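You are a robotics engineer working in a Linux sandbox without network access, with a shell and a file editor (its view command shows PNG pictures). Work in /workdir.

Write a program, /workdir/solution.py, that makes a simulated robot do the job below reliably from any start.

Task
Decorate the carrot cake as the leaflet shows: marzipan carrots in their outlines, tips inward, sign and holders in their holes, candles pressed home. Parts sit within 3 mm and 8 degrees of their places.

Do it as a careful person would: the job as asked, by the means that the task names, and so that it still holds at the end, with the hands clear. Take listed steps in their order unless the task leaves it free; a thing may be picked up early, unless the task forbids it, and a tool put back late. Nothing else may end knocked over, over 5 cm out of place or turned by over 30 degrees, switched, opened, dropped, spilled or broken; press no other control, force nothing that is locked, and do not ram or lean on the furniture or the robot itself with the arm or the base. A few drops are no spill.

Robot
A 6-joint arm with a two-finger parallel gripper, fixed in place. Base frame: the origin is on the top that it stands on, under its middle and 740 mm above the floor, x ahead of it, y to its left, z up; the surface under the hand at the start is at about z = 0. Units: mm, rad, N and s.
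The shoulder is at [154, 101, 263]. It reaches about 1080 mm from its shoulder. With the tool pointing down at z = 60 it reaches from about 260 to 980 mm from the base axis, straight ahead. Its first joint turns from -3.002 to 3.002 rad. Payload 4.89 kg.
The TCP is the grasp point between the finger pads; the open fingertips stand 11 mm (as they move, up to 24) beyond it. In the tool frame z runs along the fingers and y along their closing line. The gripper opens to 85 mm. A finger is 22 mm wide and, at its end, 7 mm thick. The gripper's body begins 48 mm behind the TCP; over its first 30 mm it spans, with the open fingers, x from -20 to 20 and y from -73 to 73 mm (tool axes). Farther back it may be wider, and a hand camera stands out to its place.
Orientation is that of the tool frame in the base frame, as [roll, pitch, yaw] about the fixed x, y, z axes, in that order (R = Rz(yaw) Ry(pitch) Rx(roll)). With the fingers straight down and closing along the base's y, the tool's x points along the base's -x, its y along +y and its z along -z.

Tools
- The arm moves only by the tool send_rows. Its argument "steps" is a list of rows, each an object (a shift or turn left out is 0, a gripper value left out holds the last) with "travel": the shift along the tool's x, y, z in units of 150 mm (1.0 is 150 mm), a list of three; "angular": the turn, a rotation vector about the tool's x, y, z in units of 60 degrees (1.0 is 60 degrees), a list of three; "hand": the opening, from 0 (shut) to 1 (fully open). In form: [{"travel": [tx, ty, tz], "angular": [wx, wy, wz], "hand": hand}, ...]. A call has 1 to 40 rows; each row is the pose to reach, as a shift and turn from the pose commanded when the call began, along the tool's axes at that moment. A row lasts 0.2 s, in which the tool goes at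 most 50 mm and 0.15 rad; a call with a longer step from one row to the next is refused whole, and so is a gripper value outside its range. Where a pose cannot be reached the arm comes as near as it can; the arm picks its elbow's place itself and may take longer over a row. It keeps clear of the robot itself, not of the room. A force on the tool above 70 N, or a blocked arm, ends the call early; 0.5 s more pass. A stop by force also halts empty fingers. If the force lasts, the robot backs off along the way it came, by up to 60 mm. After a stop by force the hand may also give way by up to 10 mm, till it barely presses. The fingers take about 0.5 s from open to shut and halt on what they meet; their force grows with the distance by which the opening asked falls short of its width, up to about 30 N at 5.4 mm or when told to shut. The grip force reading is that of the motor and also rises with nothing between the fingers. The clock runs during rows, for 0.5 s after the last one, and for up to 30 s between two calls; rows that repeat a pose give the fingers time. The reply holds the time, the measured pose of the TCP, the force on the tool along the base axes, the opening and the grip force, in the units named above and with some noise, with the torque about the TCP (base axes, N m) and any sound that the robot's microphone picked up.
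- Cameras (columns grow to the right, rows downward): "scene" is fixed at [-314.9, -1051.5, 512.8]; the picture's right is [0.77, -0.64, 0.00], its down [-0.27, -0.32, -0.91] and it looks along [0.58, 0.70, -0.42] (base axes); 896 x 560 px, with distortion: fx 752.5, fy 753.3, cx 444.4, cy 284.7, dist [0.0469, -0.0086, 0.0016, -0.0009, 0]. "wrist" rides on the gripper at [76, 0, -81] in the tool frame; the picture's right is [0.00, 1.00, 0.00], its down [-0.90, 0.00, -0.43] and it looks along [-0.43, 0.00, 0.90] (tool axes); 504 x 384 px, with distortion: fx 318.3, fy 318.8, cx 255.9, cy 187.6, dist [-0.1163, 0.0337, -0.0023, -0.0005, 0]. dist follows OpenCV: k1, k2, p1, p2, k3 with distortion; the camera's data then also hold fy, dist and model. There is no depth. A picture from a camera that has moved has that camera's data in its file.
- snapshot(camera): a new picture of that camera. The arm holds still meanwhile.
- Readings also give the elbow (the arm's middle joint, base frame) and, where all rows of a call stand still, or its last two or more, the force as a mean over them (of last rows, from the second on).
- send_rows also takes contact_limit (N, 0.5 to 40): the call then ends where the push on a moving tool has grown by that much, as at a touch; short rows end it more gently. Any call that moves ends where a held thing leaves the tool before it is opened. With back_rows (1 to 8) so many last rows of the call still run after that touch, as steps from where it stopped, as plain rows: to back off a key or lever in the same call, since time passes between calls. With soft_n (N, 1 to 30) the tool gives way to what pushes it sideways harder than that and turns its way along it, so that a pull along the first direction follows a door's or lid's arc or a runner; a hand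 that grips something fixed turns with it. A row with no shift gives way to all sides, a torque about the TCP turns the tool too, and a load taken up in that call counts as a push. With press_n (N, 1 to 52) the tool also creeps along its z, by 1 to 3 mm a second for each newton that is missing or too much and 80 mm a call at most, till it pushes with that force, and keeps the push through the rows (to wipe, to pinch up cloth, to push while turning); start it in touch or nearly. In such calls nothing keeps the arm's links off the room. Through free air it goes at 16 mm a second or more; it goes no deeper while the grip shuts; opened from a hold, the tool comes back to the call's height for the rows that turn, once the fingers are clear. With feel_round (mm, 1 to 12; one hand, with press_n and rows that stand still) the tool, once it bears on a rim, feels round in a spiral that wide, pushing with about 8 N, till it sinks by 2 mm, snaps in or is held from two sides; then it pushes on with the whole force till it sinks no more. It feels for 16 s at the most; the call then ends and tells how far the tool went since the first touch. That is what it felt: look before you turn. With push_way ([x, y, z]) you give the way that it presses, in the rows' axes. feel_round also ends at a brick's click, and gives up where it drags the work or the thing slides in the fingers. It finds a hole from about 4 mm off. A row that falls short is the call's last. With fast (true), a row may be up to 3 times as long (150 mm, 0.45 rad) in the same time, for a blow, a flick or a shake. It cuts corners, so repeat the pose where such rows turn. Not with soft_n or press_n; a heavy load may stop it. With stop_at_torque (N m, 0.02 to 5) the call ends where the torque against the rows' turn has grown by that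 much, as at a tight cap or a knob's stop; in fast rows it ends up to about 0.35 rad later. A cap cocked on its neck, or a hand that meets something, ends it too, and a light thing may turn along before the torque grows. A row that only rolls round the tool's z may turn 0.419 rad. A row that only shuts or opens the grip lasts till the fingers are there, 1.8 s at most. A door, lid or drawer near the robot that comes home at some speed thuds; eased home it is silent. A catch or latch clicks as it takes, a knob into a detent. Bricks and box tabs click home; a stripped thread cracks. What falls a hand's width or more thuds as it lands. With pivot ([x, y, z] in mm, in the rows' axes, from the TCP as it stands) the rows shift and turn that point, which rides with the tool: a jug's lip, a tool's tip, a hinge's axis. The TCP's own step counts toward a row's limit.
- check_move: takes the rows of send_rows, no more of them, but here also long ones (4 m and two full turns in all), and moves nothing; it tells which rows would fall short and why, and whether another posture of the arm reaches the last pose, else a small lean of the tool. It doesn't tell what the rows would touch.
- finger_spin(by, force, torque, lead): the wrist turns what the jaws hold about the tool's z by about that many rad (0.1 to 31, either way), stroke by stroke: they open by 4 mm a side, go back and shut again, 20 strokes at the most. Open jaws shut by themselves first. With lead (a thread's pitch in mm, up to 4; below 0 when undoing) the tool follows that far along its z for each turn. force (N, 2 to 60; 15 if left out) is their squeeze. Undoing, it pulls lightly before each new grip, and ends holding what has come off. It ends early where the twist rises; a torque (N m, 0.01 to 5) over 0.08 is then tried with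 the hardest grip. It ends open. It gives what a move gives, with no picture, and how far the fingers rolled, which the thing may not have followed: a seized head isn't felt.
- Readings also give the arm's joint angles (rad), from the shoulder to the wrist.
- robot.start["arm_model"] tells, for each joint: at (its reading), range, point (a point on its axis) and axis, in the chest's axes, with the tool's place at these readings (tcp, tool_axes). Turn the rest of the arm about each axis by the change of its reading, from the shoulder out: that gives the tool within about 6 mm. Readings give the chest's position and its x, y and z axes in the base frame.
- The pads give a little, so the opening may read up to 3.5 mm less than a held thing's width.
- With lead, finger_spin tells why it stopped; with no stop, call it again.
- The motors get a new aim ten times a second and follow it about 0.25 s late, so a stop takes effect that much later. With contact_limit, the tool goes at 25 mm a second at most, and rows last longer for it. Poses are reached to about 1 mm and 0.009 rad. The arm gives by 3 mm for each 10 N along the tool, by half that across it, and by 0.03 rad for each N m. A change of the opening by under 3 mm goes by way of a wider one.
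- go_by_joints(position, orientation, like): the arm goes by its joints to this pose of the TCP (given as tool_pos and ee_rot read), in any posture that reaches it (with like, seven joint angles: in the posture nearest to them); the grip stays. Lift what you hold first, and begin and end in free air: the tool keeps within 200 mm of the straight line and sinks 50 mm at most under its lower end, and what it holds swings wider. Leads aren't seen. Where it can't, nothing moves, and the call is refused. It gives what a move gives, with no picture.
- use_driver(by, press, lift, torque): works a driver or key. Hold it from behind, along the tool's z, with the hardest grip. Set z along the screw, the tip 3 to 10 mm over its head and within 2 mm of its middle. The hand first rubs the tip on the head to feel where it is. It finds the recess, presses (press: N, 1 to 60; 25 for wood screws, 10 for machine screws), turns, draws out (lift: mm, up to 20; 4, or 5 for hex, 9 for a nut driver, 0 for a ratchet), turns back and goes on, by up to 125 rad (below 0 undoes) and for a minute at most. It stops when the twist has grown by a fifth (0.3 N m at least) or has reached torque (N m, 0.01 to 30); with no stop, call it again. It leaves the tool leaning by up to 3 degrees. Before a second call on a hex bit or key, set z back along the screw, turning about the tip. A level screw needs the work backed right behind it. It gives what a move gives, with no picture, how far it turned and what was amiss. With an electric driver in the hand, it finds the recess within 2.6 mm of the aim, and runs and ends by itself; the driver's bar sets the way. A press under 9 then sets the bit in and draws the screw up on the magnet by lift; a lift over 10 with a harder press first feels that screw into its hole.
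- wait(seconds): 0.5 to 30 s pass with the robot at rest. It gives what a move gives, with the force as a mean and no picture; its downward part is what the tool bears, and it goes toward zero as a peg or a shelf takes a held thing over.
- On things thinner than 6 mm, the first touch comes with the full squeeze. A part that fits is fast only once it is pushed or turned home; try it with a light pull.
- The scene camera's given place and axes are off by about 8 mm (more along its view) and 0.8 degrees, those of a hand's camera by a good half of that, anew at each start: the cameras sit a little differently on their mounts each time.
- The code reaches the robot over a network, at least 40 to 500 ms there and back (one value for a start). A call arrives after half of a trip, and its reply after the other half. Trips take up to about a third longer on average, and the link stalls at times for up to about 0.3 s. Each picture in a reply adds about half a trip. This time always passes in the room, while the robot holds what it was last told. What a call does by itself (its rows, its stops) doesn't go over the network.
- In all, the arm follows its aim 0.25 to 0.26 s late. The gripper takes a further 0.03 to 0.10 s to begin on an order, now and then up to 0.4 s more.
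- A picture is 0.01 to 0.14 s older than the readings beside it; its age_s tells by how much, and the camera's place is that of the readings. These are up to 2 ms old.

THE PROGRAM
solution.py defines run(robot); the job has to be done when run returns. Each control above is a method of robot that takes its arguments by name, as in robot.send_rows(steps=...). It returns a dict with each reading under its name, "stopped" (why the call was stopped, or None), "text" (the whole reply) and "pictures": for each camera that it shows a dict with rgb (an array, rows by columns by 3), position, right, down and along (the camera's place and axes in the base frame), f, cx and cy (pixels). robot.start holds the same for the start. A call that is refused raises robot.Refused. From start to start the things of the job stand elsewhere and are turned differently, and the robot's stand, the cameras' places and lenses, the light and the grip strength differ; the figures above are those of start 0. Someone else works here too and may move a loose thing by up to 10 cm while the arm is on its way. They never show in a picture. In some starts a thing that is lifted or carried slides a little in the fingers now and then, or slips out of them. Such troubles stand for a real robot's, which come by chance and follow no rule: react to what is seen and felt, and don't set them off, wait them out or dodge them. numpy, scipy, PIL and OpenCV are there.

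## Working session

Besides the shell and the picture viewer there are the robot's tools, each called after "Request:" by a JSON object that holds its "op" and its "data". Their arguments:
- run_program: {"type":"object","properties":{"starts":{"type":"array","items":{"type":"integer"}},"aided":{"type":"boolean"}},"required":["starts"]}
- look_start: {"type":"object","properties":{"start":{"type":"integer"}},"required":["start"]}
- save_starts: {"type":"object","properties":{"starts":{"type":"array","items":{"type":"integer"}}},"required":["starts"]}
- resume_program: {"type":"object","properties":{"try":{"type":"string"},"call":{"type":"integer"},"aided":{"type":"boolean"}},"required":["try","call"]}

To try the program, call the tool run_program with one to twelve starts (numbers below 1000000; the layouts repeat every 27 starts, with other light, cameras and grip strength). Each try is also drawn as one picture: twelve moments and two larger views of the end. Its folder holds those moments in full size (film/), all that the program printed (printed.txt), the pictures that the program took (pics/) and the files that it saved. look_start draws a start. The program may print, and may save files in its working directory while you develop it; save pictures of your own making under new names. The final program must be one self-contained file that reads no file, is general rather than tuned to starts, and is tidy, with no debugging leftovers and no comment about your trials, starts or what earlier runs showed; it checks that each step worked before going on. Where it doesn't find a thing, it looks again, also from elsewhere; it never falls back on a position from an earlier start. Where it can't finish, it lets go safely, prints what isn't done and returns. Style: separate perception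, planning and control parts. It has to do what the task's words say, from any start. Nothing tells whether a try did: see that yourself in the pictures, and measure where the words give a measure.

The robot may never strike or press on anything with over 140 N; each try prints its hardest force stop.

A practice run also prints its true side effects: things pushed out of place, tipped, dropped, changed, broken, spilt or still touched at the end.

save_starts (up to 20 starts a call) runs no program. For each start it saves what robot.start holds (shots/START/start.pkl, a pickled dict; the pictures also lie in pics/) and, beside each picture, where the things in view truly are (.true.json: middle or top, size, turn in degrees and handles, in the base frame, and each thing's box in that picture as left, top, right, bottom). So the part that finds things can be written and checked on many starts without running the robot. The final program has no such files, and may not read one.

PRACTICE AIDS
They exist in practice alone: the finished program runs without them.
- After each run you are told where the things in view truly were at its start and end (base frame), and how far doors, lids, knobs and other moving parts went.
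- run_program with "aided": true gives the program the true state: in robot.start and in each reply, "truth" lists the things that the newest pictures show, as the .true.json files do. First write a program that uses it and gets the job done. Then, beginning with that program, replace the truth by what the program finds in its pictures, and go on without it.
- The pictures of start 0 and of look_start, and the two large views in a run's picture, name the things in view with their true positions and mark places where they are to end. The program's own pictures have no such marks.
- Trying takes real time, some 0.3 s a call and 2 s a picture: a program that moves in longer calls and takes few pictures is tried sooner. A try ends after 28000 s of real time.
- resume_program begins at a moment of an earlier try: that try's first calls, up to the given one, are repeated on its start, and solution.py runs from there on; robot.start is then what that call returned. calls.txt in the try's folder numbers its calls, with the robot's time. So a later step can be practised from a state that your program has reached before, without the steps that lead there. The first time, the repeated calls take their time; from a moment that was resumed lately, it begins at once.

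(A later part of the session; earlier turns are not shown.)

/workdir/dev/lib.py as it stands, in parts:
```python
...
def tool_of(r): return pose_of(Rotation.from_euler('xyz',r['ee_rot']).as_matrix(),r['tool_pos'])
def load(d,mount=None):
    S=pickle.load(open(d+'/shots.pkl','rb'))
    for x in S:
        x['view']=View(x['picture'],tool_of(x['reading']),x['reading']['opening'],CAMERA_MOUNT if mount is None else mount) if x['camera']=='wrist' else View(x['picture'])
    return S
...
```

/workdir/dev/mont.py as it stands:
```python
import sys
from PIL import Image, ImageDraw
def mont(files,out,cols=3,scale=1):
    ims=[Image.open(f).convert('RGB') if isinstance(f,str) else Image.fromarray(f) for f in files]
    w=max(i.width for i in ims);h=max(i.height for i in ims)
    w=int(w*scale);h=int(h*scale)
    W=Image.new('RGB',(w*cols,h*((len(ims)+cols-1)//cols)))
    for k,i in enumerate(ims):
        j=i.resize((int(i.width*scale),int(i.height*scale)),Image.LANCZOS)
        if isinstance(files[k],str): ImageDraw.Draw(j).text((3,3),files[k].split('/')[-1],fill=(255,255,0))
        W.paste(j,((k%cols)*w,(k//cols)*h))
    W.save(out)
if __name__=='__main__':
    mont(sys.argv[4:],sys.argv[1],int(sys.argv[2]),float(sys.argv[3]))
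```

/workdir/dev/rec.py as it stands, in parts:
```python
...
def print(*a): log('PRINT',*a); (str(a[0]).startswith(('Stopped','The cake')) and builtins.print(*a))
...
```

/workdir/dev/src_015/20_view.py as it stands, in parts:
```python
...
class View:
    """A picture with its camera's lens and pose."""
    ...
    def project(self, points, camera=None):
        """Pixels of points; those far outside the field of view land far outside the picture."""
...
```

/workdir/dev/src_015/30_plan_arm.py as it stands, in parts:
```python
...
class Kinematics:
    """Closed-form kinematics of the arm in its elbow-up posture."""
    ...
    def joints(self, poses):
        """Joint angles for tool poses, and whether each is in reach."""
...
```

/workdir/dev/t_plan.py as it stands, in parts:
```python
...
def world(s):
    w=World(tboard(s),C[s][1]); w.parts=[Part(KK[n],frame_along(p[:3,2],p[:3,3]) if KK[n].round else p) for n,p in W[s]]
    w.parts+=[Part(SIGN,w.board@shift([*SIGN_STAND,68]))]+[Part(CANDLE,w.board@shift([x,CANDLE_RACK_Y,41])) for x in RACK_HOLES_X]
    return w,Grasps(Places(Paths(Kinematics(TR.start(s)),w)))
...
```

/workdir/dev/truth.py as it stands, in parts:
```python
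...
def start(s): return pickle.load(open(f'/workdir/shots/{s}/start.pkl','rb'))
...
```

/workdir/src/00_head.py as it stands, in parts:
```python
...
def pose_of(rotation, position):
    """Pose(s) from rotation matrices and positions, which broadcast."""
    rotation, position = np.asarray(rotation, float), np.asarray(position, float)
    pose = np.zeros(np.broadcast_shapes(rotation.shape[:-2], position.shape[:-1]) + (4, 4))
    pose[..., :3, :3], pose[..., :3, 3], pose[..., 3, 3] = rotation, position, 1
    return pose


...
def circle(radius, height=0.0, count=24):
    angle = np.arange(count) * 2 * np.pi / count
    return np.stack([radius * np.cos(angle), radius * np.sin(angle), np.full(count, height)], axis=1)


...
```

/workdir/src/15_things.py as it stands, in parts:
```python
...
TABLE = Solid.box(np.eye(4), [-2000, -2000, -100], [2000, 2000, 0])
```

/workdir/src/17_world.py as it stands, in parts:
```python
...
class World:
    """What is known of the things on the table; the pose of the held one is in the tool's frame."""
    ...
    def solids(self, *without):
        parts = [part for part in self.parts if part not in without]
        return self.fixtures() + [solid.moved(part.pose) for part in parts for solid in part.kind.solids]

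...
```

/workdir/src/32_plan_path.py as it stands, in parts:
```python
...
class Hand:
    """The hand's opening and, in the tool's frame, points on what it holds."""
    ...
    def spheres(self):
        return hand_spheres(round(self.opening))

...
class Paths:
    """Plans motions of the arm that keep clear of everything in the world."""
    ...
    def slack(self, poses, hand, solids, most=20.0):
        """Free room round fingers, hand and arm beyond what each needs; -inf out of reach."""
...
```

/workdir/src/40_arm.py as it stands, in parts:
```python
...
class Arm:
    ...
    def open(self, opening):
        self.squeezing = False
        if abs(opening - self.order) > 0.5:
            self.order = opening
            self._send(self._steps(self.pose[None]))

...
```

```bash
cd /workdir && cat src/20_view.py src/22_find.py
```

```text
# ======================================================================================
# Perception
# ======================================================================================


def ramp(values, low, high):
    """0 at `low`, 1 at `high`, and level beyond them."""
    return np.clip((values - low) / (high - low), 0, 1)


def band(values, middle, width):
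    """1 within `width` of the middle, and 0 beyond twice that."""
    return ramp(np.abs(values - middle), 2 * width, width)


# Colours go by brightness and by tones: the logarithms of red and of blue over green, 0 for white.
TABLE_TONES = np.array([-0.10, -0.025])
COLOURS = {
    "wood": lambda light, red, blue: band(red, 0.29, 0.11) * band(blue, -0.38, 0.14),
    "table": lambda light, red, blue: ramp(red, -0.02, -0.06) * band(blue, -0.03, 0.08) * ramp(light, 40, 70),
    "cream": lambda light, red, blue: band(red, 0.03, 0.06) * band(blue, -0.06, 0.08) * ramp(light, 90, 130),
    "ring": lambda light, red, blue: ramp(red - blue, 0.33, 0.83) * ramp(red, 0.06, 0.18),
    "outline": lambda light, red, blue: ramp(-red - blue, 0.12, 0.85) * ramp(red, 0.04, -0.02),
    "orange": lambda light, red, blue: ramp(red, 0.38, 0.58) * ramp(blue, -0.3, -0.55),
    "green": lambda light, red, blue: ramp(red, -0.05, -0.3) * ramp(blue, -0.15, -0.35),
    "pink": lambda light, red, blue: ramp(red, 0.15, 0.45) * ramp(blue, 0.0, 0.2),
    "blue": lambda light, red, blue: ramp(blue - red, 0.3, 0.55),
    "stripes": lambda light, red, blue: np.maximum(ramp(blue - red, 0.15, 0.3), COLOURS["white"](light, red, blue)),
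    "white": lambda light, red, blue: (ramp(red, -0.075, -0.03) * ramp(red, 0.16, 0.07) * ramp(light, 25, 50)
                                       * ramp(blue + 0.8 * np.maximum(red - 0.02, 0), -0.055, -0.02)
                                       * ramp(blue, 0.1, 0.05)),
}


class View:
    """A picture with its camera's lens and pose."""

    def __init__(self, picture, tool=None, opening=None, mount=None):
        self.rgb = picture["rgb"].astype(np.float32)
        self.focal = np.array([picture["f"], picture.get("fy", picture["f"])])
        self.centre = np.array([picture["cx"], picture["cy"]])
        self.lens = np.array(picture.get("dist", np.zeros(5)), float)
        self.size = np.array(self.rgb.shape[1::-1])
        self.tool, self.opening = tool, opening
        self.cast, self.colours = np.array([0.02, -0.05]), {}
        if tool is None:
            axes = np.stack([picture[name] for name in ("right", "down", "along")], axis=1)
            self.camera = pose_of(Rotation.from_matrix(axes).as_matrix(), picture["position"])
        else:
            self.camera = tool @ mount

    @property
    def eye(self):
        return self.camera[:3, 3]

    def project(self, points, camera=None):
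        """Pixels of points; those far outside the field of view land far outside the picture."""
        camera = self.camera if camera is None else camera
        local = (points - camera[:3, 3]) @ camera[:3, :3]
        x, y = np.moveaxis(local[..., :2] / np.maximum(local[..., 2:], 1e-3), -1, 0)
        k1, k2, p1, p2, k3 = self.lens
        square = np.minimum(x * x + y * y, 1.6)
        gain = 1 + square * (k1 + square * (k2 + square * k3)) + 2 * np.clip(p1 * y + p2 * x, -0.1, 0.1)
        return self.centre + self.focal * np.stack([x * gain + p2 * square, y * gain + p1 * square], axis=-1)

    def rays(self, pixels):
        (fx, fy), (cx, cy) = self.focal, self.centre
        matrix = np.array([[fx, 0, cx], [0, fy, cy], [0, 0, 1]])
        flat = cv2.undistortPoints(np.array(pixels, float).reshape(-1, 1, 2), matrix, self.lens)[:, 0]
        return unit(np.c_[flat, np.ones(len(flat))] @ self.camera[:3, :3].T)

    def on_level(self, pixels, height):
        rays = self.rays(pixels)
        return self.eye + rays * (height - self.eye[2]) / np.minimum(rays[:, 2:], -1e-3)

    def scale(self, point):
        """Pixels for each mm at a point."""
        return self.focal[0] / max((point - self.eye) @ self.camera[:3, 2], 1.0)

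    @staticmethod
    def read(image, pixels):
        """Values between the pixels of an image, 0 outside it."""
        where = np.clip(pixels, -9, 9999).astype(np.float32).reshape(-1, pixels.shape[-2], 2)
        values = cv2.remap(image, where, None, cv2.INTER_LINEAR)
        return values.reshape(pixels.shape[:-1] + image.shape[2:])

    @cached_property
    def tones(self):
        """Brightness, and the logarithms of red and of blue over green."""
        red, green, blue = np.moveaxis(cv2.GaussianBlur(self.rgb, (0, 0), 0.6) + 4, -1, 0)
        return green, np.log(red / green), np.log(blue / green)

    def colour(self, name):
        """How well each pixel fits a colour, from 0 to 1."""
        key = (name, *self.cast)
        if key not in self.colours:
            light, red, blue = self.tones
            fit = COLOURS[name](light, red - self.cast[0], blue - self.cast[1])
            if name == "white":
                fit = np.where(self.rgb.max(axis=-1) > 251, self._highlights(), fit)
            self.colours[key] = fit.astype(np.float32)
        return self.colours[key]

    def _highlights(self):
        """Overexposed patches that are too small to be the paper or the icing."""
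        glaring = (self.rgb.max(axis=-1) > 251).astype(np.uint8)
        size = int(22 * self.focal[0] / max(self.eye[2] - 20, 100))
        wide = cv2.morphologyEx(glaring, cv2.MORPH_OPEN, cv2.getStructuringElement(cv2.MORPH_ELLIPSE, (size, size)))
        _, patches = cv2.connectedComponents(glaring)
        return ~np.isin(patches, patches[wide > 0]) & (self.rgb.min(axis=-1) > 225)

    def uncovered(self, shapes, margin):
        """1 where none of some convex shapes, each given by points, comes within `margin` pixels."""
        mask = np.ones(self.rgb.shape[:2], np.uint8)
        for points in shapes:
            if np.all((points - self.eye) @ self.camera[:3, 2] > 5):
                cv2.fillConvexPoly(mask, cv2.convexHull(np.round(self.project(points)).astype(np.int32)), 0)
        return cv2.erode(mask, np.ones((2 * margin + 1,) * 2, np.uint8)).astype(np.float32)

    @cached_property
    def clear(self):
        """1 where the hand does not hide the view, else 0."""
        if self.tool is None:
            return self.uncovered([], 0)
        boxes = [corners(low, high) for low, high in finger_boxes(self.opening)]
        boxes += [box * [1, -1, 1] for box in boxes] + [corners([-20, -66, -70], [20, 66, -46])]
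        return self.uncovered([carry(self.tool, box) for box in boxes], 4)


@dataclass
class Marks:
    """Points of a thing that a view shows at some pixels, as measured along some directions."""

    view: View
    points: np.ndarray
    pixels: np.ndarray
    directions: np.ndarray
    weight: float = 1.0

    def misfit(self, pose):
        return dot(self.view.project(carry(pose, self.points)) - self.pixels, self.directions)

    def slopes(self, pose, frame):
        """How the misfit grows as the thing shifts and turns along a frame's axes."""
        points = carry(pose, self.points)
        moved = self.view.project(points + 0.01 * frame[:3, :3].T[:, None]) - self.view.project(points)
        along = dot(moved, self.directions).T / 0.01
        return np.c_[along, np.cross(carry(inverse(frame), points), along)]


@dataclass
class Belief:
    """A pose that a thing is thought to have, with spreads of shift and turn along a frame's axes."""

    pose: np.ndarray
    spread: np.ndarray
    axes: np.ndarray = field(default_factory=lambda: np.eye(4))

    def rows(self, pose):
        """Slopes and misfits, for nudges of the pose."""
        to_axes = self.axes[:3, :3].T
        off = np.r_[to_axes @ (pose - self.pose)[:3, 3], to_axes @ rotation_vector(pose @ inverse(self.pose))]
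        spread = np.asarray(self.spread, float)
        return np.kron(np.eye(2), to_axes @ pose[:3, :3]) / spread[:, None], off / spread


def robust_weights(marks, misfit, tolerance):
    return marks.weight / np.sqrt(1 + (misfit / tolerance) ** 2)


def solve(rows):
    """The step that removes most of the misfit, for pairs of slopes and misfits."""
    slopes, misfits = map(np.concatenate, zip(*rows))
    return -np.linalg.lstsq(slopes, misfits, rcond=None)[0]


def adjust(pose, all_marks, belief, tolerance):
    """The pose that best agrees with marks and belief; misfits beyond `tolerance` px count for less."""
    for _ in range(2):
        rows = [belief.rows(pose)]
        for marks in all_marks:
            misfit = marks.misfit(pose)
            weights = robust_weights(marks, misfit, tolerance)
            rows.append((marks.slopes(pose, pose) * weights[:, None], misfit * weights))
        pose = nudged(pose, solve(rows))
    return pose


def along_polygon(vertices, spacing):
    """Evenly spaced points on a closed polygon, and its direction at each."""
    points, directions = [], []
    for a, b in zip(vertices, np.roll(vertices, -1, axis=0)):
        count = max(round(gap(a, b) / spacing), 1)
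        points.append(a + (b - a) * ((np.arange(count) + 0.5) / count)[:, None])
        directions.append(np.tile(unit(b - a), (count, 1)))
    return np.concatenate(points), np.concatenate(directions)


def normals_in(view, points, directions):
    """Unit vectors in the picture at right angles to lines through points."""
    along = unit(view.project(points + 0.1 * directions) - view.project(points))
    return along[:, ::-1] * [1, -1]


class Plan:
    """Colour evidence from some views, laid out on a level plane."""

    def __init__(self, views, colours, middle, reach, cell):
        self.cell, steps = cell, np.arange(-reach, reach + cell / 2, cell)
        self.points = middle + np.stack(np.broadcast_arrays(steps[None], steps[:, None], 0), axis=-1)
        total, count = 0, 0
        for view in views:
            pixels = view.project(self.points)
            layers = np.stack([view.clear * view.colour(name) for name in colours] + [view.clear], axis=-1)
            values = view.read(layers, pixels)
            total, count = total + values[..., :-1], count + values[..., -1:]
        self.evidence = (total / np.maximum(count, 1)).astype(np.float32)

    def match(self, pattern, radius, turns):
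        """The pose at which a pattern (points -> weights of the colours) fits best, and its score."""
        half = int(radius / self.cell)
        steps = np.arange(-half, half + 1) * self.cell
        flat = np.stack(np.meshgrid(steps, steps), axis=-1)
        best = (-np.inf, None)
        for angle in np.arange(turns) * 2 * np.pi / turns:
            weights = pattern(flat @ turn(Z, angle)[:2, :2]).astype(np.float32)
            scores = cv2.matchTemplate(self.evidence, weights, cv2.TM_CCORR) / np.maximum(weights, 0).sum()
            _, score, _, (column, row) = cv2.minMaxLoc(scores)
            if score > best[0]:
                best = (score, shift(self.points[row + half, column + half]) @ turn(Z, angle))
        return best[1], best[0]


def within(points, low, high):
    return np.all((points > low) & (points < high), axis=-1)


def board_pattern(points):
    """Weights of wood, table and cream round the board's middle."""
    board, paper = within(points, -BOARD_HALF, BOARD_HALF), within(points, *PAPER)
    border = within(points, -BOARD_HALF - 50, BOARD_HALF + 50) & ~board
    leaflet = border & within(points, [BOARD_HALF[0], -200], [np.inf, 200])
    areas = np.stack([board & ~paper, paper, border & ~leaflet, leaflet], axis=-1)
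    return areas @ np.array([[1, -1, 0], [-1, -1, 1], [-1, 0.3, 0], [-0.5, -0.5, 0.5]])


def find_board(views):
    """The board's rough pose, or None."""
    plan = Plan(views, ("wood", "table", "cream"), np.array([300, 0, BOARD_TOP]), 1050, 5.0)
    pose, score = plan.match(board_pattern, 350, 120)
    return shift([0, 0, -BOARD_TOP]) @ pose if score > 0.25 else None


def border_marks(view, world, reach):
    """Where the wood ends at the board's edge and at the paper, sought up to `reach` mm to either side."""
    marks, steps = [], np.linspace(-reach - 2, reach + 2, 41)
    for (low, high), sense, step_down in (((-BOARD_HALF, BOARD_HALF), 1, BOARD_TOP), (PAPER, -1, 0)):
        points, directions = along_polygon(corners([*low, BOARD_TOP], [*high, BOARD_TOP])[[0, 4, 6, 2]], 10)
        outward = sense * np.cross(directions, Z)
        points[:, 2] -= step_down * (dot(carry(inverse(world.board), view.eye) - points, outward) > 0)
        pixels = view.project(carry(world.board, points[:, None] + outward[:, None] * steps[:, None]))
        wood = view.read(view.colour("wood"), pixels)
        fall = np.minimum(wood[:, :-8], wood[:, 2:-6]) - np.maximum(wood[:, 6:-2], wood[:, 8:])
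        fall = np.maximum(fall - 0.5, 0) * (view.read(view.clear, pixels).min(axis=1, keepdims=True) > 0.5)
        fall *= np.abs(np.arange(fall.shape[1]) - fall.argmax(axis=1)[:, None]) < 4
        found = points + outward * (fall @ steps[4:-4] / np.maximum(fall.sum(axis=1), 1e-6))[:, None]
        placed = carry(world.board, points)
        seen = (fall.sum(axis=1) > 0) & world.in_sight(view.eye, placed + Z)
        normals = normals_in(view, placed, directions @ world.board[:3, :3].T)
        marks.append(Marks(view, points[seen], view.project(carry(world.board, found))[seen], normals[seen]))
    return [some for some in marks if len(some.points)]


def fit_board(views, world):
    """The board's pose near the believed one, and the count of marks that bear it out."""
    belief, trial = Belief(world.board, [15, 15, 0.01, 1e-5, 1e-5, 0.03]), World(world.board, world.cake)
    for reach in (60, 40, 25, 12, 6, 4):
        marks = [some for view in views for some in border_marks(view, trial, reach)]
        trial.board = adjust(trial.board, marks, belief, reach / 5)
    return trial.board, sum(np.sum(np.abs(some.misfit(trial.board)) < 3) for some in marks)


def colour_cast(views, board=None):
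    """The tones that white has in these views, as told by the table, which is less red than all round it."""
    points, samples = grid(np.arange(-200, 1000, 8), np.arange(-900, 600, 8), [0]), []
    if board is not None:
        local = carry(inverse(board), points)[:, :2]
        points = points[within(local, *WORK_AREA) & ~within(local, -BOARD_HALF - 40, BOARD_HALF + 40)]
    for view in views:
        pixels = view.project(points)
        light, red, blue = (view.read(tone, pixels) for tone in view.tones)
        samples.append(np.c_[red, blue][(view.read(view.clear, pixels) > 0.9) & (light > 60) & (light < 245)])
    samples = np.concatenate(samples)
    if len(samples) < 50:
        return views[0].cast
    return np.median(samples[samples[:, 0] < np.percentile(samples[:, 0], 20) + 0.05], axis=0) - TABLE_TONES


def outline_points(spacing):
    """Points on the three outlines in the cake's frame, and the lines' directions there."""
    points, directions = along_polygon(np.c_[OUTLINE, np.full(len(OUTLINE), OUTLINE_LEVEL)], spacing)
    turns = turn(Z, np.array(OUTLINE_HEADINGS))
    return carry(turns, points).reshape(-1, 3), carry(turns, directions).reshape(-1, 3)


def cake_pattern(points):
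    """Weights of ring, outline and cream on the cake's top; it may be decorated or bare."""
    ring = KDTree(RINGS[:, :2]).query(points)[0] < RING_RADIUS + 1
    line = KDTree(outline_points(1.0)[0][:, :2]).query(points)[0]
    icing = (np.linalg.norm(points, axis=-1) < 72) & ~ring & (line > 3)
    areas = np.stack([ring, line < 3, icing, icing & (line > 11)], axis=-1)
    return areas @ np.array([[4, 0, 0], [0, 6, 0], [0, -0.6, 0.15], [-0.8, 0, 0]])


def spot_cake(view, near, reach):
    """The rough pose of what looks most like the cake within `reach` of a point, and its score."""
    middle = np.array([*near[:2], BOARD_TOP + RING_LEVEL])
    return Plan([view], ("ring", "outline", "cream"), middle, reach + 80, 2.5).match(cake_pattern, 75, 90)


def ring_marks(view, cake, free):
    """The middles of those rings that a view shows whole."""
    patch = grid(*[np.arange(-9, 9.1, 0.75)] * 2, [0])
    patch = patch[np.linalg.norm(patch, axis=1) < 9]
    middles = RINGS.copy()
    for _ in range(5):
        pixels = view.project(carry(cake, middles[:, None] + patch))
        weights = view.read(view.colour("ring"), pixels)
        middles += weights @ patch / np.maximum(weights.sum(axis=1, keepdims=True), 1)
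    share = weights.mean(axis=1) / (RING_RADIUS / 9) ** 2
    whole = (view.read(free, pixels).min(axis=1) > 0.5) & (share > 0.65) & (share < 1.5)
    return Marks(view, np.repeat(RINGS[whole], 2, axis=0),
                 np.repeat(view.project(carry(cake, middles[whole])), 2, axis=0),
                 np.tile(np.eye(2), (whole.sum(), 1)), weight=3.0)


def outline_marks(view, cake, free, reach):
    """The middle of the outlines' piping, sought up to `reach` mm to either side."""
    points, directions = outline_points(6.0)
    across, steps = np.cross(directions, Z), np.linspace(-reach, reach, 21)
    pixels = view.project(carry(cake, points[:, None] + across[:, None] * steps[:, None]))
    profile = view.read(view.colour("outline"), pixels)
    weights = np.maximum(profile - 0.5 * profile.max(axis=1, keepdims=True), 0)
    seen = (profile.max(axis=1) > 0.12) & (view.read(free, pixels).min(axis=1) > 0.5)
    seen &= weights[:, [0, -1]].max(axis=1) == 0
    found = points + across * (weights @ steps / np.maximum(weights.sum(axis=1), 1e-6))[:, None]
    normals = normals_in(view, carry(cake, points), directions @ cake[:3, :3].T)
    return Marks(view, points[seen], view.project(carry(cake, found))[seen], normals[seen])


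def cake_marks(views, cake, covers, reach):
    """Marks on the cake's top wherever none of the convex shapes in `covers` hides it."""
    marks = []
    for view in views:
        free = view.clear * view.uncovered(covers, 1)
        marks += [ring_marks(view, cake, free), outline_marks(view, cake, free, reach)]
    return [some for some in marks if len(some.points)]


def fit_cake(views, belief, covers=()):
    """The cake's pose near a believed one, and the marks that bear it out."""
    cake = belief.pose
    for reach, tolerance in ((7, 3), (6, 2), (5, 1), (3.5, 0.7), (3, 0.5)):
        marks = cake_marks(views, cake, covers, reach)
        cake = adjust(cake, marks, belief, tolerance)
    return cake, marks


def support(all_marks, pose):
    """The weighted count of marks that agree with a pose."""
    return sum(marks.weight * np.sum(np.abs(marks.misfit(pose)) < 1) for marks in all_marks)


def cake_alone(view, near):
    """The cake's pose by one close view of its bare top, and the marks; None if it is not there."""
    cake, marks = fit_cake([view], Belief(spot_cake(view, near, 130)[0], [10, 10, 6, 0.1, 0.1, 0.1]))
    return (cake, marks) if support(marks, cake) > 45 else None


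def calibrate(views, all_marks, cake):
    """The camera's mount and the cake's pose that bring marks from several views into line."""
    mount = CAMERA_MOUNT
    nominal = Belief(CAMERA_MOUNT, [8, 8, 8, 0.015, 0.015, 0.015])
    for tolerance in (10, 10, 3, 1, 0.5, 0.5, 0.5):
        slopes, misfits = nominal.rows(mount)
        rows = [(np.c_[np.zeros((6, 6)), slopes], misfits)]
        for marks in all_marks:
            misfit = marks.misfit(cake)
            weights = robust_weights(marks, misfit, tolerance)
            slopes = np.c_[marks.slopes(cake, cake), -marks.slopes(cake, marks.view.camera)]
            rows.append((slopes * weights[:, None], misfit * weights))
        step = solve(rows)
        cake, mount = nudged(cake, step[:6]), nudged(mount, step[6:])
        for view in views:
            view.camera = view.tool @ mount
    return mount, cake
```

```bash
cd /workdir && cat src/30_plan_arm.py src/32_plan_path.py; cat runs/025_start47/calls.txt | cut -c1-250 | head -20
```

```text
# ======================================================================================
# Planning
# ======================================================================================


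class Kinematics:
    """Closed-form kinematics of the arm in its elbow-up posture."""

    def __init__(self, start):
        model = start["arm_model"]
        joints = [0, 1, 3, 4, 5, 6]
        point, axis = np.array(model["point"])[joints], np.array(model["axis"])[joints]
        self.low, self.high = np.array(model["range"])[joints].T + [[0.06], [-0.06]]
        self.low[4], self.high[4] = 35 * DEG, 142 * DEG
        self.root = point[0] + start["chest position"]
        self.upper_side, self.fore_side, self.wrist_side = (point[[1, 2, 4]] - point[0]) @ axis[1]
        self.upper = np.linalg.norm(np.cross(point[2] - point[1], axis[1]))
        self.fore = gap(point[3], point[2])
        self.wrist = abs((point[5] - point[4]) @ axis[4])
        self.tool = (np.array(model["tcp"]) - point[4]) @ axis[5]

    @staticmethod
    def _heading(angle):
        """The level unit vectors along and beside the arm's plane."""
        cos, sin, zero = np.cos(angle), np.sin(angle), np.zeros_like(angle)
        return np.stack([cos, sin, zero], axis=-1), np.stack([-sin, cos, zero], axis=-1)

    def joints(self, poses):
        """Joint angles for tool poses, and whether each is in reach."""
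        x_axis, z_axis = poses[..., :3, 0], poses[..., :3, 2]
        wrist = poses[..., :3, 3] - self.tool * z_axis - self.root
        side = self.wrist_side / np.maximum(np.hypot(wrist[..., 0], wrist[..., 1]), 1e-6)
        q0 = np.arctan2(wrist[..., 1], wrist[..., 0]) - np.arcsin(np.minimum(side, 1))
        ahead, beside = self._heading(q0)
        q4 = angle_between(z_axis, beside)
        link = unit(np.cross(z_axis, beside))
        end = wrist - self.wrist * link
        out, up = dot(end, ahead), end[..., 2]
        bend = (out ** 2 + up ** 2 - self.upper ** 2 - self.fore ** 2) / (2 * self.upper * self.fore)
        q2 = np.arccos(np.clip(bend, -1, 1))
        q1 = np.arctan2(out, up) - np.arctan2(self.fore * np.sin(q2), self.upper + self.fore * np.cos(q2))
        q3 = q1 + q2 - np.arctan2(-link[..., 2], dot(link, ahead))
        q5 = np.arctan2(dot(x_axis, np.cross(link, z_axis)), -dot(x_axis, link))
        q = np.stack([q0, q1, q2, q3, q4, q5], axis=-1)
        return q, (side < 0.9) & (bend < 0.97) & np.all((q > self.low) & (q < self.high), axis=-1)

    def _chain(self, q):
        ahead, beside = self._heading(q[..., 0])
        _, q1, q2, q3, q4, q5 = np.moveaxis(q[..., None], -2, 0)
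        elbow = self.root + self.upper * (np.sin(q1) * ahead + np.cos(q1) * Z)
        end = elbow + self.fore * (np.sin(q1 + q2) * ahead + np.cos(q1 + q2) * Z)
        link = np.cos(q1 + q2 - q3) * ahead - np.sin(q1 + q2 - q3) * Z
        z_axis = np.sin(q4) * np.cross(beside, link) + np.cos(q4) * beside
        x_axis = np.sin(q5) * np.cross(link, z_axis) - np.cos(q5) * link
        return beside, elbow, end, link, x_axis, z_axis

    def poses(self, q):
        beside, _, end, link, x_axis, z_axis = self._chain(q)
        position = end + self.wrist_side * beside + self.wrist * link + self.tool * z_axis
        return pose_of(np.stack([x_axis, np.cross(z_axis, x_axis), z_axis], axis=-1), position)

    def spheres(self, q):
        """Centres and radii of spheres that cover the links from the upper arm to the wrist."""
        beside, elbow, end, link, _, z_axis = self._chain(q)
        upper, fore, wrist = (side * beside for side in (self.upper_side, self.fore_side, self.wrist_side))
        centre = end + wrist + self.wrist * link
        limbs = [((self.root + elbow) / 2 + upper, elbow + upper, 58, 4),
                 (elbow + fore, end + fore, 42, 14),
                 (end + fore - 22 * beside, end + wrist, 44, 5),
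                 (end + wrist - 22 * link, centre, 44, 4),
                 (centre - 22 * z_axis, centre + 50 * z_axis, 44, 3)]
        centres = np.concatenate([np.linspace(a, b, count, axis=-2) for a, b, _, count in limbs], axis=-2)
        return centres, np.concatenate([np.full(count, radius) for _, _, radius, count in limbs])



class Trouble(Exception):
    """A step did not go as planned."""


class Missing(Exception):
    """A thing that the job needs cannot be found."""


@dataclass
class Hand:
    """The hand's opening and, in the tool's frame, points on what it holds."""

    opening: float
    load: np.ndarray = field(default_factory=lambda: np.zeros((0, 3)))

    @property
    def points(self):
        return np.concatenate([finger_points(round(self.opening)), self.load])

    @property
    def spheres(self):
        return hand_spheres(round(self.opening))

    def lowest(self, poses, spare=0.0):
        """The height of the lowest point, with some room to spare round all but the fingers."""
        spheres = carry(poses, self.spheres[:, :3])[..., 2] - self.spheres[:, 3] - spare
        return np.minimum(carry(poses, self.points)[..., 2].min(axis=-1), spheres.min(axis=-1))


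class Paths:
    """Plans motions of the arm that keep clear of everything in the world."""

    ROW_SHIFT, ROW_TURN = 42.0, 0.12
    TRAVEL_MARGIN = 14.0
    JOINT_EFFORT = np.array([1.5, 1.5, 1.5, 0.8, 0.8, 0.6])

    def __init__(self, kinematics, world):
        self.kinematics, self.world = kinematics, world
        self.random, self.refused = np.random.default_rng(0), []

    def shun(self, pose):
        """Takes note that the robot finds a pose out of reach."""
        self.refused.append(self.kinematics.joints(pose)[0])

    def from_refused(self, q):
        """How well joint angles keep clear of all those that the robot has refused, in about mm."""
        apart = np.abs(q[..., None, :5] - np.reshape(self.refused, (-1, 6))[:, :5]).max(axis=-1)
        return 4 * (apart.min(axis=-1, initial=np.pi) / DEG - 2.5)

    def slack(self, poses, hand, solids, most=20.0):
        """Free room round fingers, hand and arm beyond what each needs; -inf out of reach."""
        q, reached = self.kinematics.joints(poses)
        centres, radii = self.kinematics.spheres(q)
        bodies = [(carry(poses, hand.points), 0.0, 0.0, 4.0),
                  (carry(poses, hand.spheres[:, :3]), hand.spheres[:, 3], 3.0, 6.0),
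                  (centres, radii, 8.0, 8.0)]
        room = np.where(reached, np.minimum(self.from_refused(q), most), -np.inf)
        for points, radius, from_things, from_stand in bodies:
            for group, need in ((solids, from_things), (ROBOT_STAND, from_stand)):
                room = np.minimum(room, clearance(group, points, most + need, radius) - need)
        return room

    def effort(self, start, q):
        return np.linalg.norm((q - start) * self.JOINT_EFFORT, axis=-1)

    def _rows(self, waypoints, fineness=1):
        """Tool poses along straight lines in joint space."""
        rows = []
        for a, b in zip(waypoints, waypoints[1:]):
            poses = self.kinematics.poses(np.linspace(a, b, 9))
            steps = inverse(poses[:-1]) @ poses[1:]
            count = 8 * max(np.linalg.norm(steps[:, :3, 3], axis=1).max() / self.ROW_SHIFT,
                            np.linalg.norm(rotation_vector(steps), axis=1).max() / self.ROW_TURN)
            rows.append(np.linspace(a, b, fineness * int(np.ceil(count)) + 1)[1:])
        return self.kinematics.poses(np.concatenate(rows))

    def _raised(self, pose, hand, solids, height):
        """Joint angles as far above a pose as is free, up to where the hand clears `height`."""
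        rise = np.linspace(0, max(height - hand.lowest(pose), 0), 9)
        poses = shift(rise[:, None] * Z) @ pose
        room = self.slack(poses, hand, solids)
        q = self.kinematics.joints(poses)[0]
        free = (room > min(room[0], self.TRAVEL_MARGIN) - 0.5) & (np.abs(q[:, 5] - q[0, 5]) < 1)
        return q[max(np.cumprod(free).sum() - 1, 0)]

    def route(self, start, goal, hand, without=None):
        """Rows from one tool pose to another, over the loose things unless the way is short; or None."""
        solids, ends = self.world.solids(without), np.stack([start, goal])
        first, last = self.kinematics.joints(ends)[0]
        low = min(hand.lowest(ends).min(), CLUTTER_HEIGHT) - 12
        heights = [0] * (gap(start[:3, 3], goal[:3, 3]) < 160) + [CLUTTER_HEIGHT + 15, 180, 250]
        raised = np.array([[self._raised(end, hand, solids, height) for end in ends] for height in heights])
        tops = self.kinematics.poses(raised)
        top_room = np.maximum(self.slack(tops, hand, solids), -20)
        for attempt in range(100):
            level, spread = attempt % len(heights), 0.6 * np.sqrt(attempt // len(heights) / 25)
            a, b = raised[level]
            vias = [(a + b) / 2 + spread * self.random.normal(size=6) * [0.8, 0.5, 0.5, 1, 1, 0.5]] if spread else []
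            poses = self._rows([a, *vias, b], fineness=2)
            from_ends = np.linalg.norm(poses[:, None, :3, 3] - tops[level, :, :3, 3], axis=-1)
            need = (top_room[level] + (0.1 if attempt < 50 else 0.03) * from_ends).min(axis=1)
            if np.all(hand.lowest(poses) > low) and np.all(
                    self.slack(poses, hand, solids) > np.minimum(need, self.TRAVEL_MARGIN) - 1):
                return self._rows([first, a, *vias, b, last])
        return None

    def escapes(self, start, hand):
        """Short shifts of the tool that give it more room or bring it over the things, best first."""
        ways = 35 * unit(grid(*[(-1, 0, 1)] * 3))
        poses = shift(ways[:, None] * np.linspace(0, 1, 6)[:, None]) @ start
        room = np.maximum(self.slack(poses, hand, self.world.solids(), self.TRAVEL_MARGIN), -20)
        ease = room + 0.2 * np.minimum(hand.lowest(poses), CLUTTER_HEIGHT + 15)
        gains = np.where(room.min(axis=1) > np.minimum(room[:, 0], 5) - 1, ease[:, -1] - ease[:, 0], 0)
        return ways[np.argsort(-gains)[:np.sum(gains > 0.5)]]

    def viewpoints(self, start, target, distance, hand, mount, earlier=(), lean=15 * DEG, height=45.0, roll=0.0):
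        """Tool poses from which the hand's camera sees a point, best first.

        They look from about `lean` off the vertical and keep the hand above `height`. They look from
        another side than the earlier views did, with the camera turned by at least `roll` from those.
        """
        tilts = [np.eye(4)] + [turn(axis, angle * DEG) for axis in (X, Y) for angle in (-40, -20, 20, 40)]
        spins = turn(Z, np.arange(18) * 20 * DEG)
        tools = (spins[:, None] @ TOOL_DOWN @ np.array(tilts)).reshape(-1, 4, 4)
        aims = unit([[0, -0.1, 1], [-0.28, -0.15, 1], [0.28, -0.15, 1], [0, -0.28, 1]])
        cameras = np.repeat(tools @ mount, len(aims), axis=0)
        rays = (cameras[:, :3, :3] @ np.tile(aims, (len(tools), 1))[..., None])[..., 0]
        cameras[:, :3, 3] = target - distance * rays
        poses = cameras @ inverse(mount)
        q, reached = self.kinematics.joints(poses)
        cost = self.effort(self.kinematics.joints(start)[0], q) + 3 * np.abs(angle_between(rays, -Z) - lean)
        cost += angle_between(poses[:, :3, 2], -Z) + 0.2 * (np.arange(len(poses)) % len(aims) > 0)
        for view in earlier:
            cost += 14 * np.maximum(38 * DEG - angle_between(rays, target - view.eye), 0)
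            cost += 6 * np.maximum(roll - np.linalg.norm(rotation_vector(inverse(view.camera) @ cameras), axis=1), 0)
        under = [part for part in self.world.parts if part.seat is not None or gap(part.position, target) < 15]
        usable = reached & (hand.lowest(poses) > height)
        usable[usable] = self.world.in_sight(cameras[usable, :3, 3], target + 8 * Z, under, skip=25, margin=6)
        order, solids = np.flatnonzero(usable)[np.argsort(cost[usable])], self.world.solids()
        for batch in np.array_split(order, len(order) // 40 + 1):
            if len(batch):
                yield from poses[batch][self.slack(poses[batch], hand, solids) > self.TRAVEL_MARGIN]
1 23.3 s snapshot
2 53.8 s snapshot
3 84.3 s snapshot
4 110.4 s snapshot
5 140.8 s snapshot
6 141.5 s check_move
7 144.2 s send_rows
```

View /workdir/runs/025_start47/film.png

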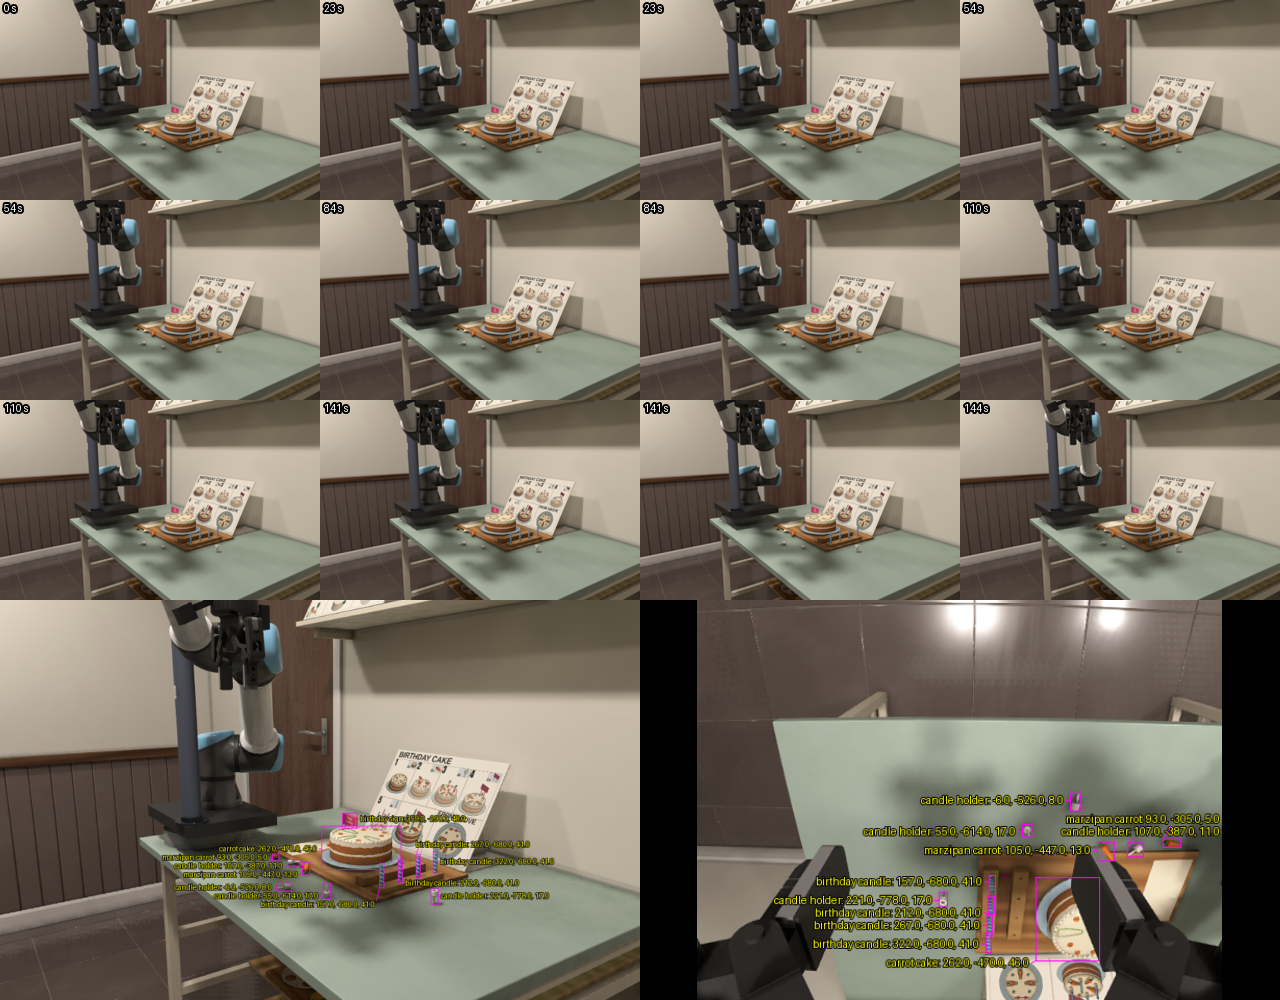

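```bash
cd /workdir && ls shots | wc -l; cat dev/lib.py; cat > dev/t_start.py <<'E'
from lib import *
import pickle,glob,time,sys
np.set_printoptions(suppress=True,linewidth=200,precision=1)
for d in sorted(glob.glob('shots/*/start.pkl'),key=lambda p:int(p.split('/')[1])):
    s=pickle.load(open(d,'rb')); n=int(d.split('/')[1])
    K=Kinematics(s); T=pose_of(Rotation.from_euler('xyz',s['ee_rot']).as_matrix(),s['tool_pos'])
    q,ok=K.joints(T); P=Paths(K,World())
    sl=P.slack(T[None],Hand(85),P.world.solids())[0]
    if sl<19.9: print(n,n%27,np.array(s['tool_pos']),np.degrees(q),ok,round(sl,1))
E
./py dev/t_start.py
```

```text
107
import glob,sys,os
os.environ.setdefault('OMP_NUM_THREADS','1'); os.environ.setdefault('OPENBLAS_NUM_THREADS','1')
sys.path.insert(0,'/workdir/dev')
for _f in sorted(glob.glob('/workdir/src/*.py')): exec(compile(open(_f).read(),_f,'exec'))
import truth as TR, pickle, time
from mont import mont
np.set_printoptions(suppress=True,linewidth=200,precision=2)
def tboard(s):
    b,a=TR.board(s); return shift([*b,0])@turn(Z,a)
def runs(pat='01[01]'):
    R={}
    for d in sorted(glob.glob(f'/workdir/runs/{pat}_start*')): R[int(d.split('start')[-1])]=d
    return dict(sorted(R.items()))
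def tool_of(r): return pose_of(Rotation.from_euler('xyz',r['ee_rot']).as_matrix(),r['tool_pos'])
def load(d,mount=None):
    S=pickle.load(open(d+'/shots.pkl','rb'))
    for x in S:
        x['view']=View(x['picture'],tool_of(x['reading']),x['reading']['opening'],CAMERA_MOUNT if mount is None else mount) if x['camera']=='wrist' else View(x['picture'])
    return S
def alltruth(S):
    K={}
    for x in S:
        for t in x['truth'] or []: K[(t['name'],tuple(t['centre']))]=t
    return list(K.values())
2 2 [  62.7 -432.4  320.9] [-107.7   -8.4  116.3  107.9   90.  -107.7] True 2.0
9 9 [  10.  -521.5  371.4] [-110.3    2.9   98.   101.    90.  -110.3] True -7.7
14 14 [  90.7 -458.   364.6] [-103.1   -6.1  107.7  101.7   90.  -103.2] True 18.6
17 17 [ -32.1 -559.4  317.7] [-113.    10.6   97.4  108.    90.  -113.1] True -19.1
19 19 [  35.2 -621.6  309.9] [-104.7   18.2   88.8  107.    90.  -104.8] True 12.4
23 23 [  85.2 -494.   364.6] [-102.8   -1.   103.   102.    90.  -102.7] True 18.8
100 19 [-119.7 -766.7  344. ] [-113.    41.9   47.1   89.    90.  -113. ] True 9.6
101 20 [-161.2 -352.9  384.4] [-140.9  -12.8  110.3   97.5   90.  -140.8] True -30.6
104 23 [ -44.8 -561.8  348. ] [-114.1   10.    93.5  103.6   90.  -114.1] True -23.4
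108 0 [  72.2 -473.9  343.5] [-104.9   -3.2  108.3  105.    90.  -105. ] True 10.9
128 20 [-145.8 -359.6  384.5] [-138.6  -13.1  110.5   97.4   90.  -138.7] True -39.3
131 23 [ -22.3 -560.   319.7] [-112.1   10.4   97.4  107.8   90.  -112.1] True -15.4
133 25 [   4.2 -619.3  354.9] [-107.6   16.7   84.   100.7   90.  -107.6] True 1.3
135 0 [-218.6 -744.8  254.5] [-120.2   44.5   55.7  100.3   90.  -120.2] True 1.6
136 1 [  49.5 -519.4  350.6] [-106.1    2.9  101.1  104.    90.  -106.1] True 7.7
137 2 [ -52.  -558.1  325.6] [-115.    10.6   96.2  106.8   90.  -115. ] True -26.4
141 6 [  58.5 -429.1  364. ] [-108.4  -10.5  111.5  101.1   90.  -108.4] True -1.6
144 9 [  51.1 -466.1  383.6] [-107.8   -5.5  104.4   98.8   90.  -107.7] True 1.8
145 10 [  87.6 -461.1  364.9] [-103.5   -5.7  107.3  101.7   90.  -103.5] True 17.3
164 2 [  22.6 -613.2  290.7] [-106.1   18.    92.1  110.1   90.  -106.1] True 7.0
167 5 [-129.9 -764.9  333.1] [-113.7   42.    48.4   90.5   90.  -113.7] True 7.7
```

Request:
{"op": "save_starts", "data": {"starts": [47]}}

```text
shots/47: start.pkl, pics/000_scene.true.json, pics/000_wrist.true.json
```

```bash
cd /workdir && cat > dev/t_start2.py <<'E'
from lib import *
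ims=[]
for n in [47,101,128,17,104,135]:
    s=pickle.load(open(f'shots/{n}/start.pkl','rb'))
    K=Kinematics(s); T=tool_of(s); q,ok=K.joints(T)
    print(n,np.array(s['tool_pos']),np.degrees(q).round(1),np.degrees(s['joint angles']).round(1),s['elbow'],s['chest position'], Paths(K,World()).slack(T[None],Hand(85),[TABLE]))
    v=View(s['pictures']['scene']); im=np.ascontiguousarray(s['pictures']['scene']['rgb']).copy()
    for z in range(100,1200,50):
        p=v.project(np.array([-75,-180,z],float)); cv2.circle(im,tuple(int(x) for x in p),2,(255,0,0),-1)
    c,r=K.spheres(q)
    for a in c:
        p=v.project(a); cv2.circle(im,tuple(int(x) for x in p),2,(0,255,0),-1)
    ims.append(im[:,:600])
im=np.vstack([np.hstack(ims[:3]),np.hstack(ims[3:])])
cv2.imwrite('pics/a.png',cv2.resize(im[...,::-1],None,fx=0.8,fy=0.8,interpolation=cv2.INTER_AREA))
print(s['arm_model']); print([k for k in s])
E
./py dev/t_start2.py
```

```text
47 [-236.7 -738.8  464.2] [-121.6   54.1    6.3   60.3   90.  -121.6] [-121.6   54.     0.     6.4   60.4   90.  -121.6] [-111.6, -296.3, 512.0] [-0.1, -0.0, 263.1] [-inf]
101 [-161.2 -352.9  384.4] [-140.9  -12.8  110.3   97.5   90.  -140.8] [ 76.7 -93.    0.   82.7 -10.3  90.   76.7] [-44.7, -409.0, 240.0] [0.2, 0.1, 263.0] [-30.59]
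128 [-145.8 -359.6  384.5] [-138.6  -13.1  110.5   97.4   90.  -138.7] [ 79.1 -93.1   0.   83.1  -9.9  90.   79. ] [-24.6, -413.1, 240.8] [-0.0, 0.0, 262.9] [-39.29]
17 [ -32.1 -559.4  317.7] [-113.    10.6   97.4  108.    90.  -113.1] [-113.    10.6    0.    97.4  108.    90.  -113. ] [34.4, -75.5, 680.8] [0.0, 0.0, 263.0] [-19.06]
104 [ -44.8 -561.8  348. ] [-114.1   10.    93.5  103.6   90.  -114.1] [-114.1   10.1    0.    93.4  103.5   90.  -114.2] [35.5, -69.9, 680.4] [-0.1, -0.2, 263.1] [-23.41]
135 [-218.6 -744.8  254.5] [-120.2   44.5   55.7  100.3   90.  -120.2] [-120.2   44.5    0.    55.7  100.2   90.  -120.3] [-85.0, -263.2, 566.3] [-0.0, -0.0, 263.0] [1.56]
{'at': [-2.09858, 0.77702, 0.0, 0.97215, 1.74934, 1.5708, -2.09893], 'range': [[-2.96706, 2.96706], [-1.65806, 1.95477], [0.0, 0.0], [0.03491, 2.86234], [-1.15192, 4.76475], [-2.96706, 2.96706], [-3.05433, 3.05433]], 'point': [[60.0, 0.0, 0.0], [179.2, -69.5, 0.0], [179.2, -69.5, 0.0], [-84.0, -261.0, 303.1], [-278.3, -594.2, 233.5], [-168.6, -658.2, 233.5], [-218.9, -744.6, 133.6]], 'axis': [[0.0, 0.0, 1.0], [0.8639, -0.5036, 0.0], [0.0, 0.0, 0.0], [0.8639, -0.5036, 0.0], [-0.8639, 0.5036, 0.0], [0.5036, 0.8639, -0.0001], [0.0, -0.0001, -1.0]], 'slides': [False, False, False, False, False, False, False], 'tcp': [-218.9, -744.6, -8.5], 'tool_axes': [[-1.0, -0.0003, 0.0], [-0.0003, 1.0, -0.0001], [0.0, -0.0001, -1.0]]}
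['stopped', 'text', 'clock', 'tool_pos', 'ee_rot', 'force', 'ft_torque', 'opening', 'grasp_force', 'joint angles', 'elbow', 'chest position', 'chest axes', 'pictures', 'arm_model']
```

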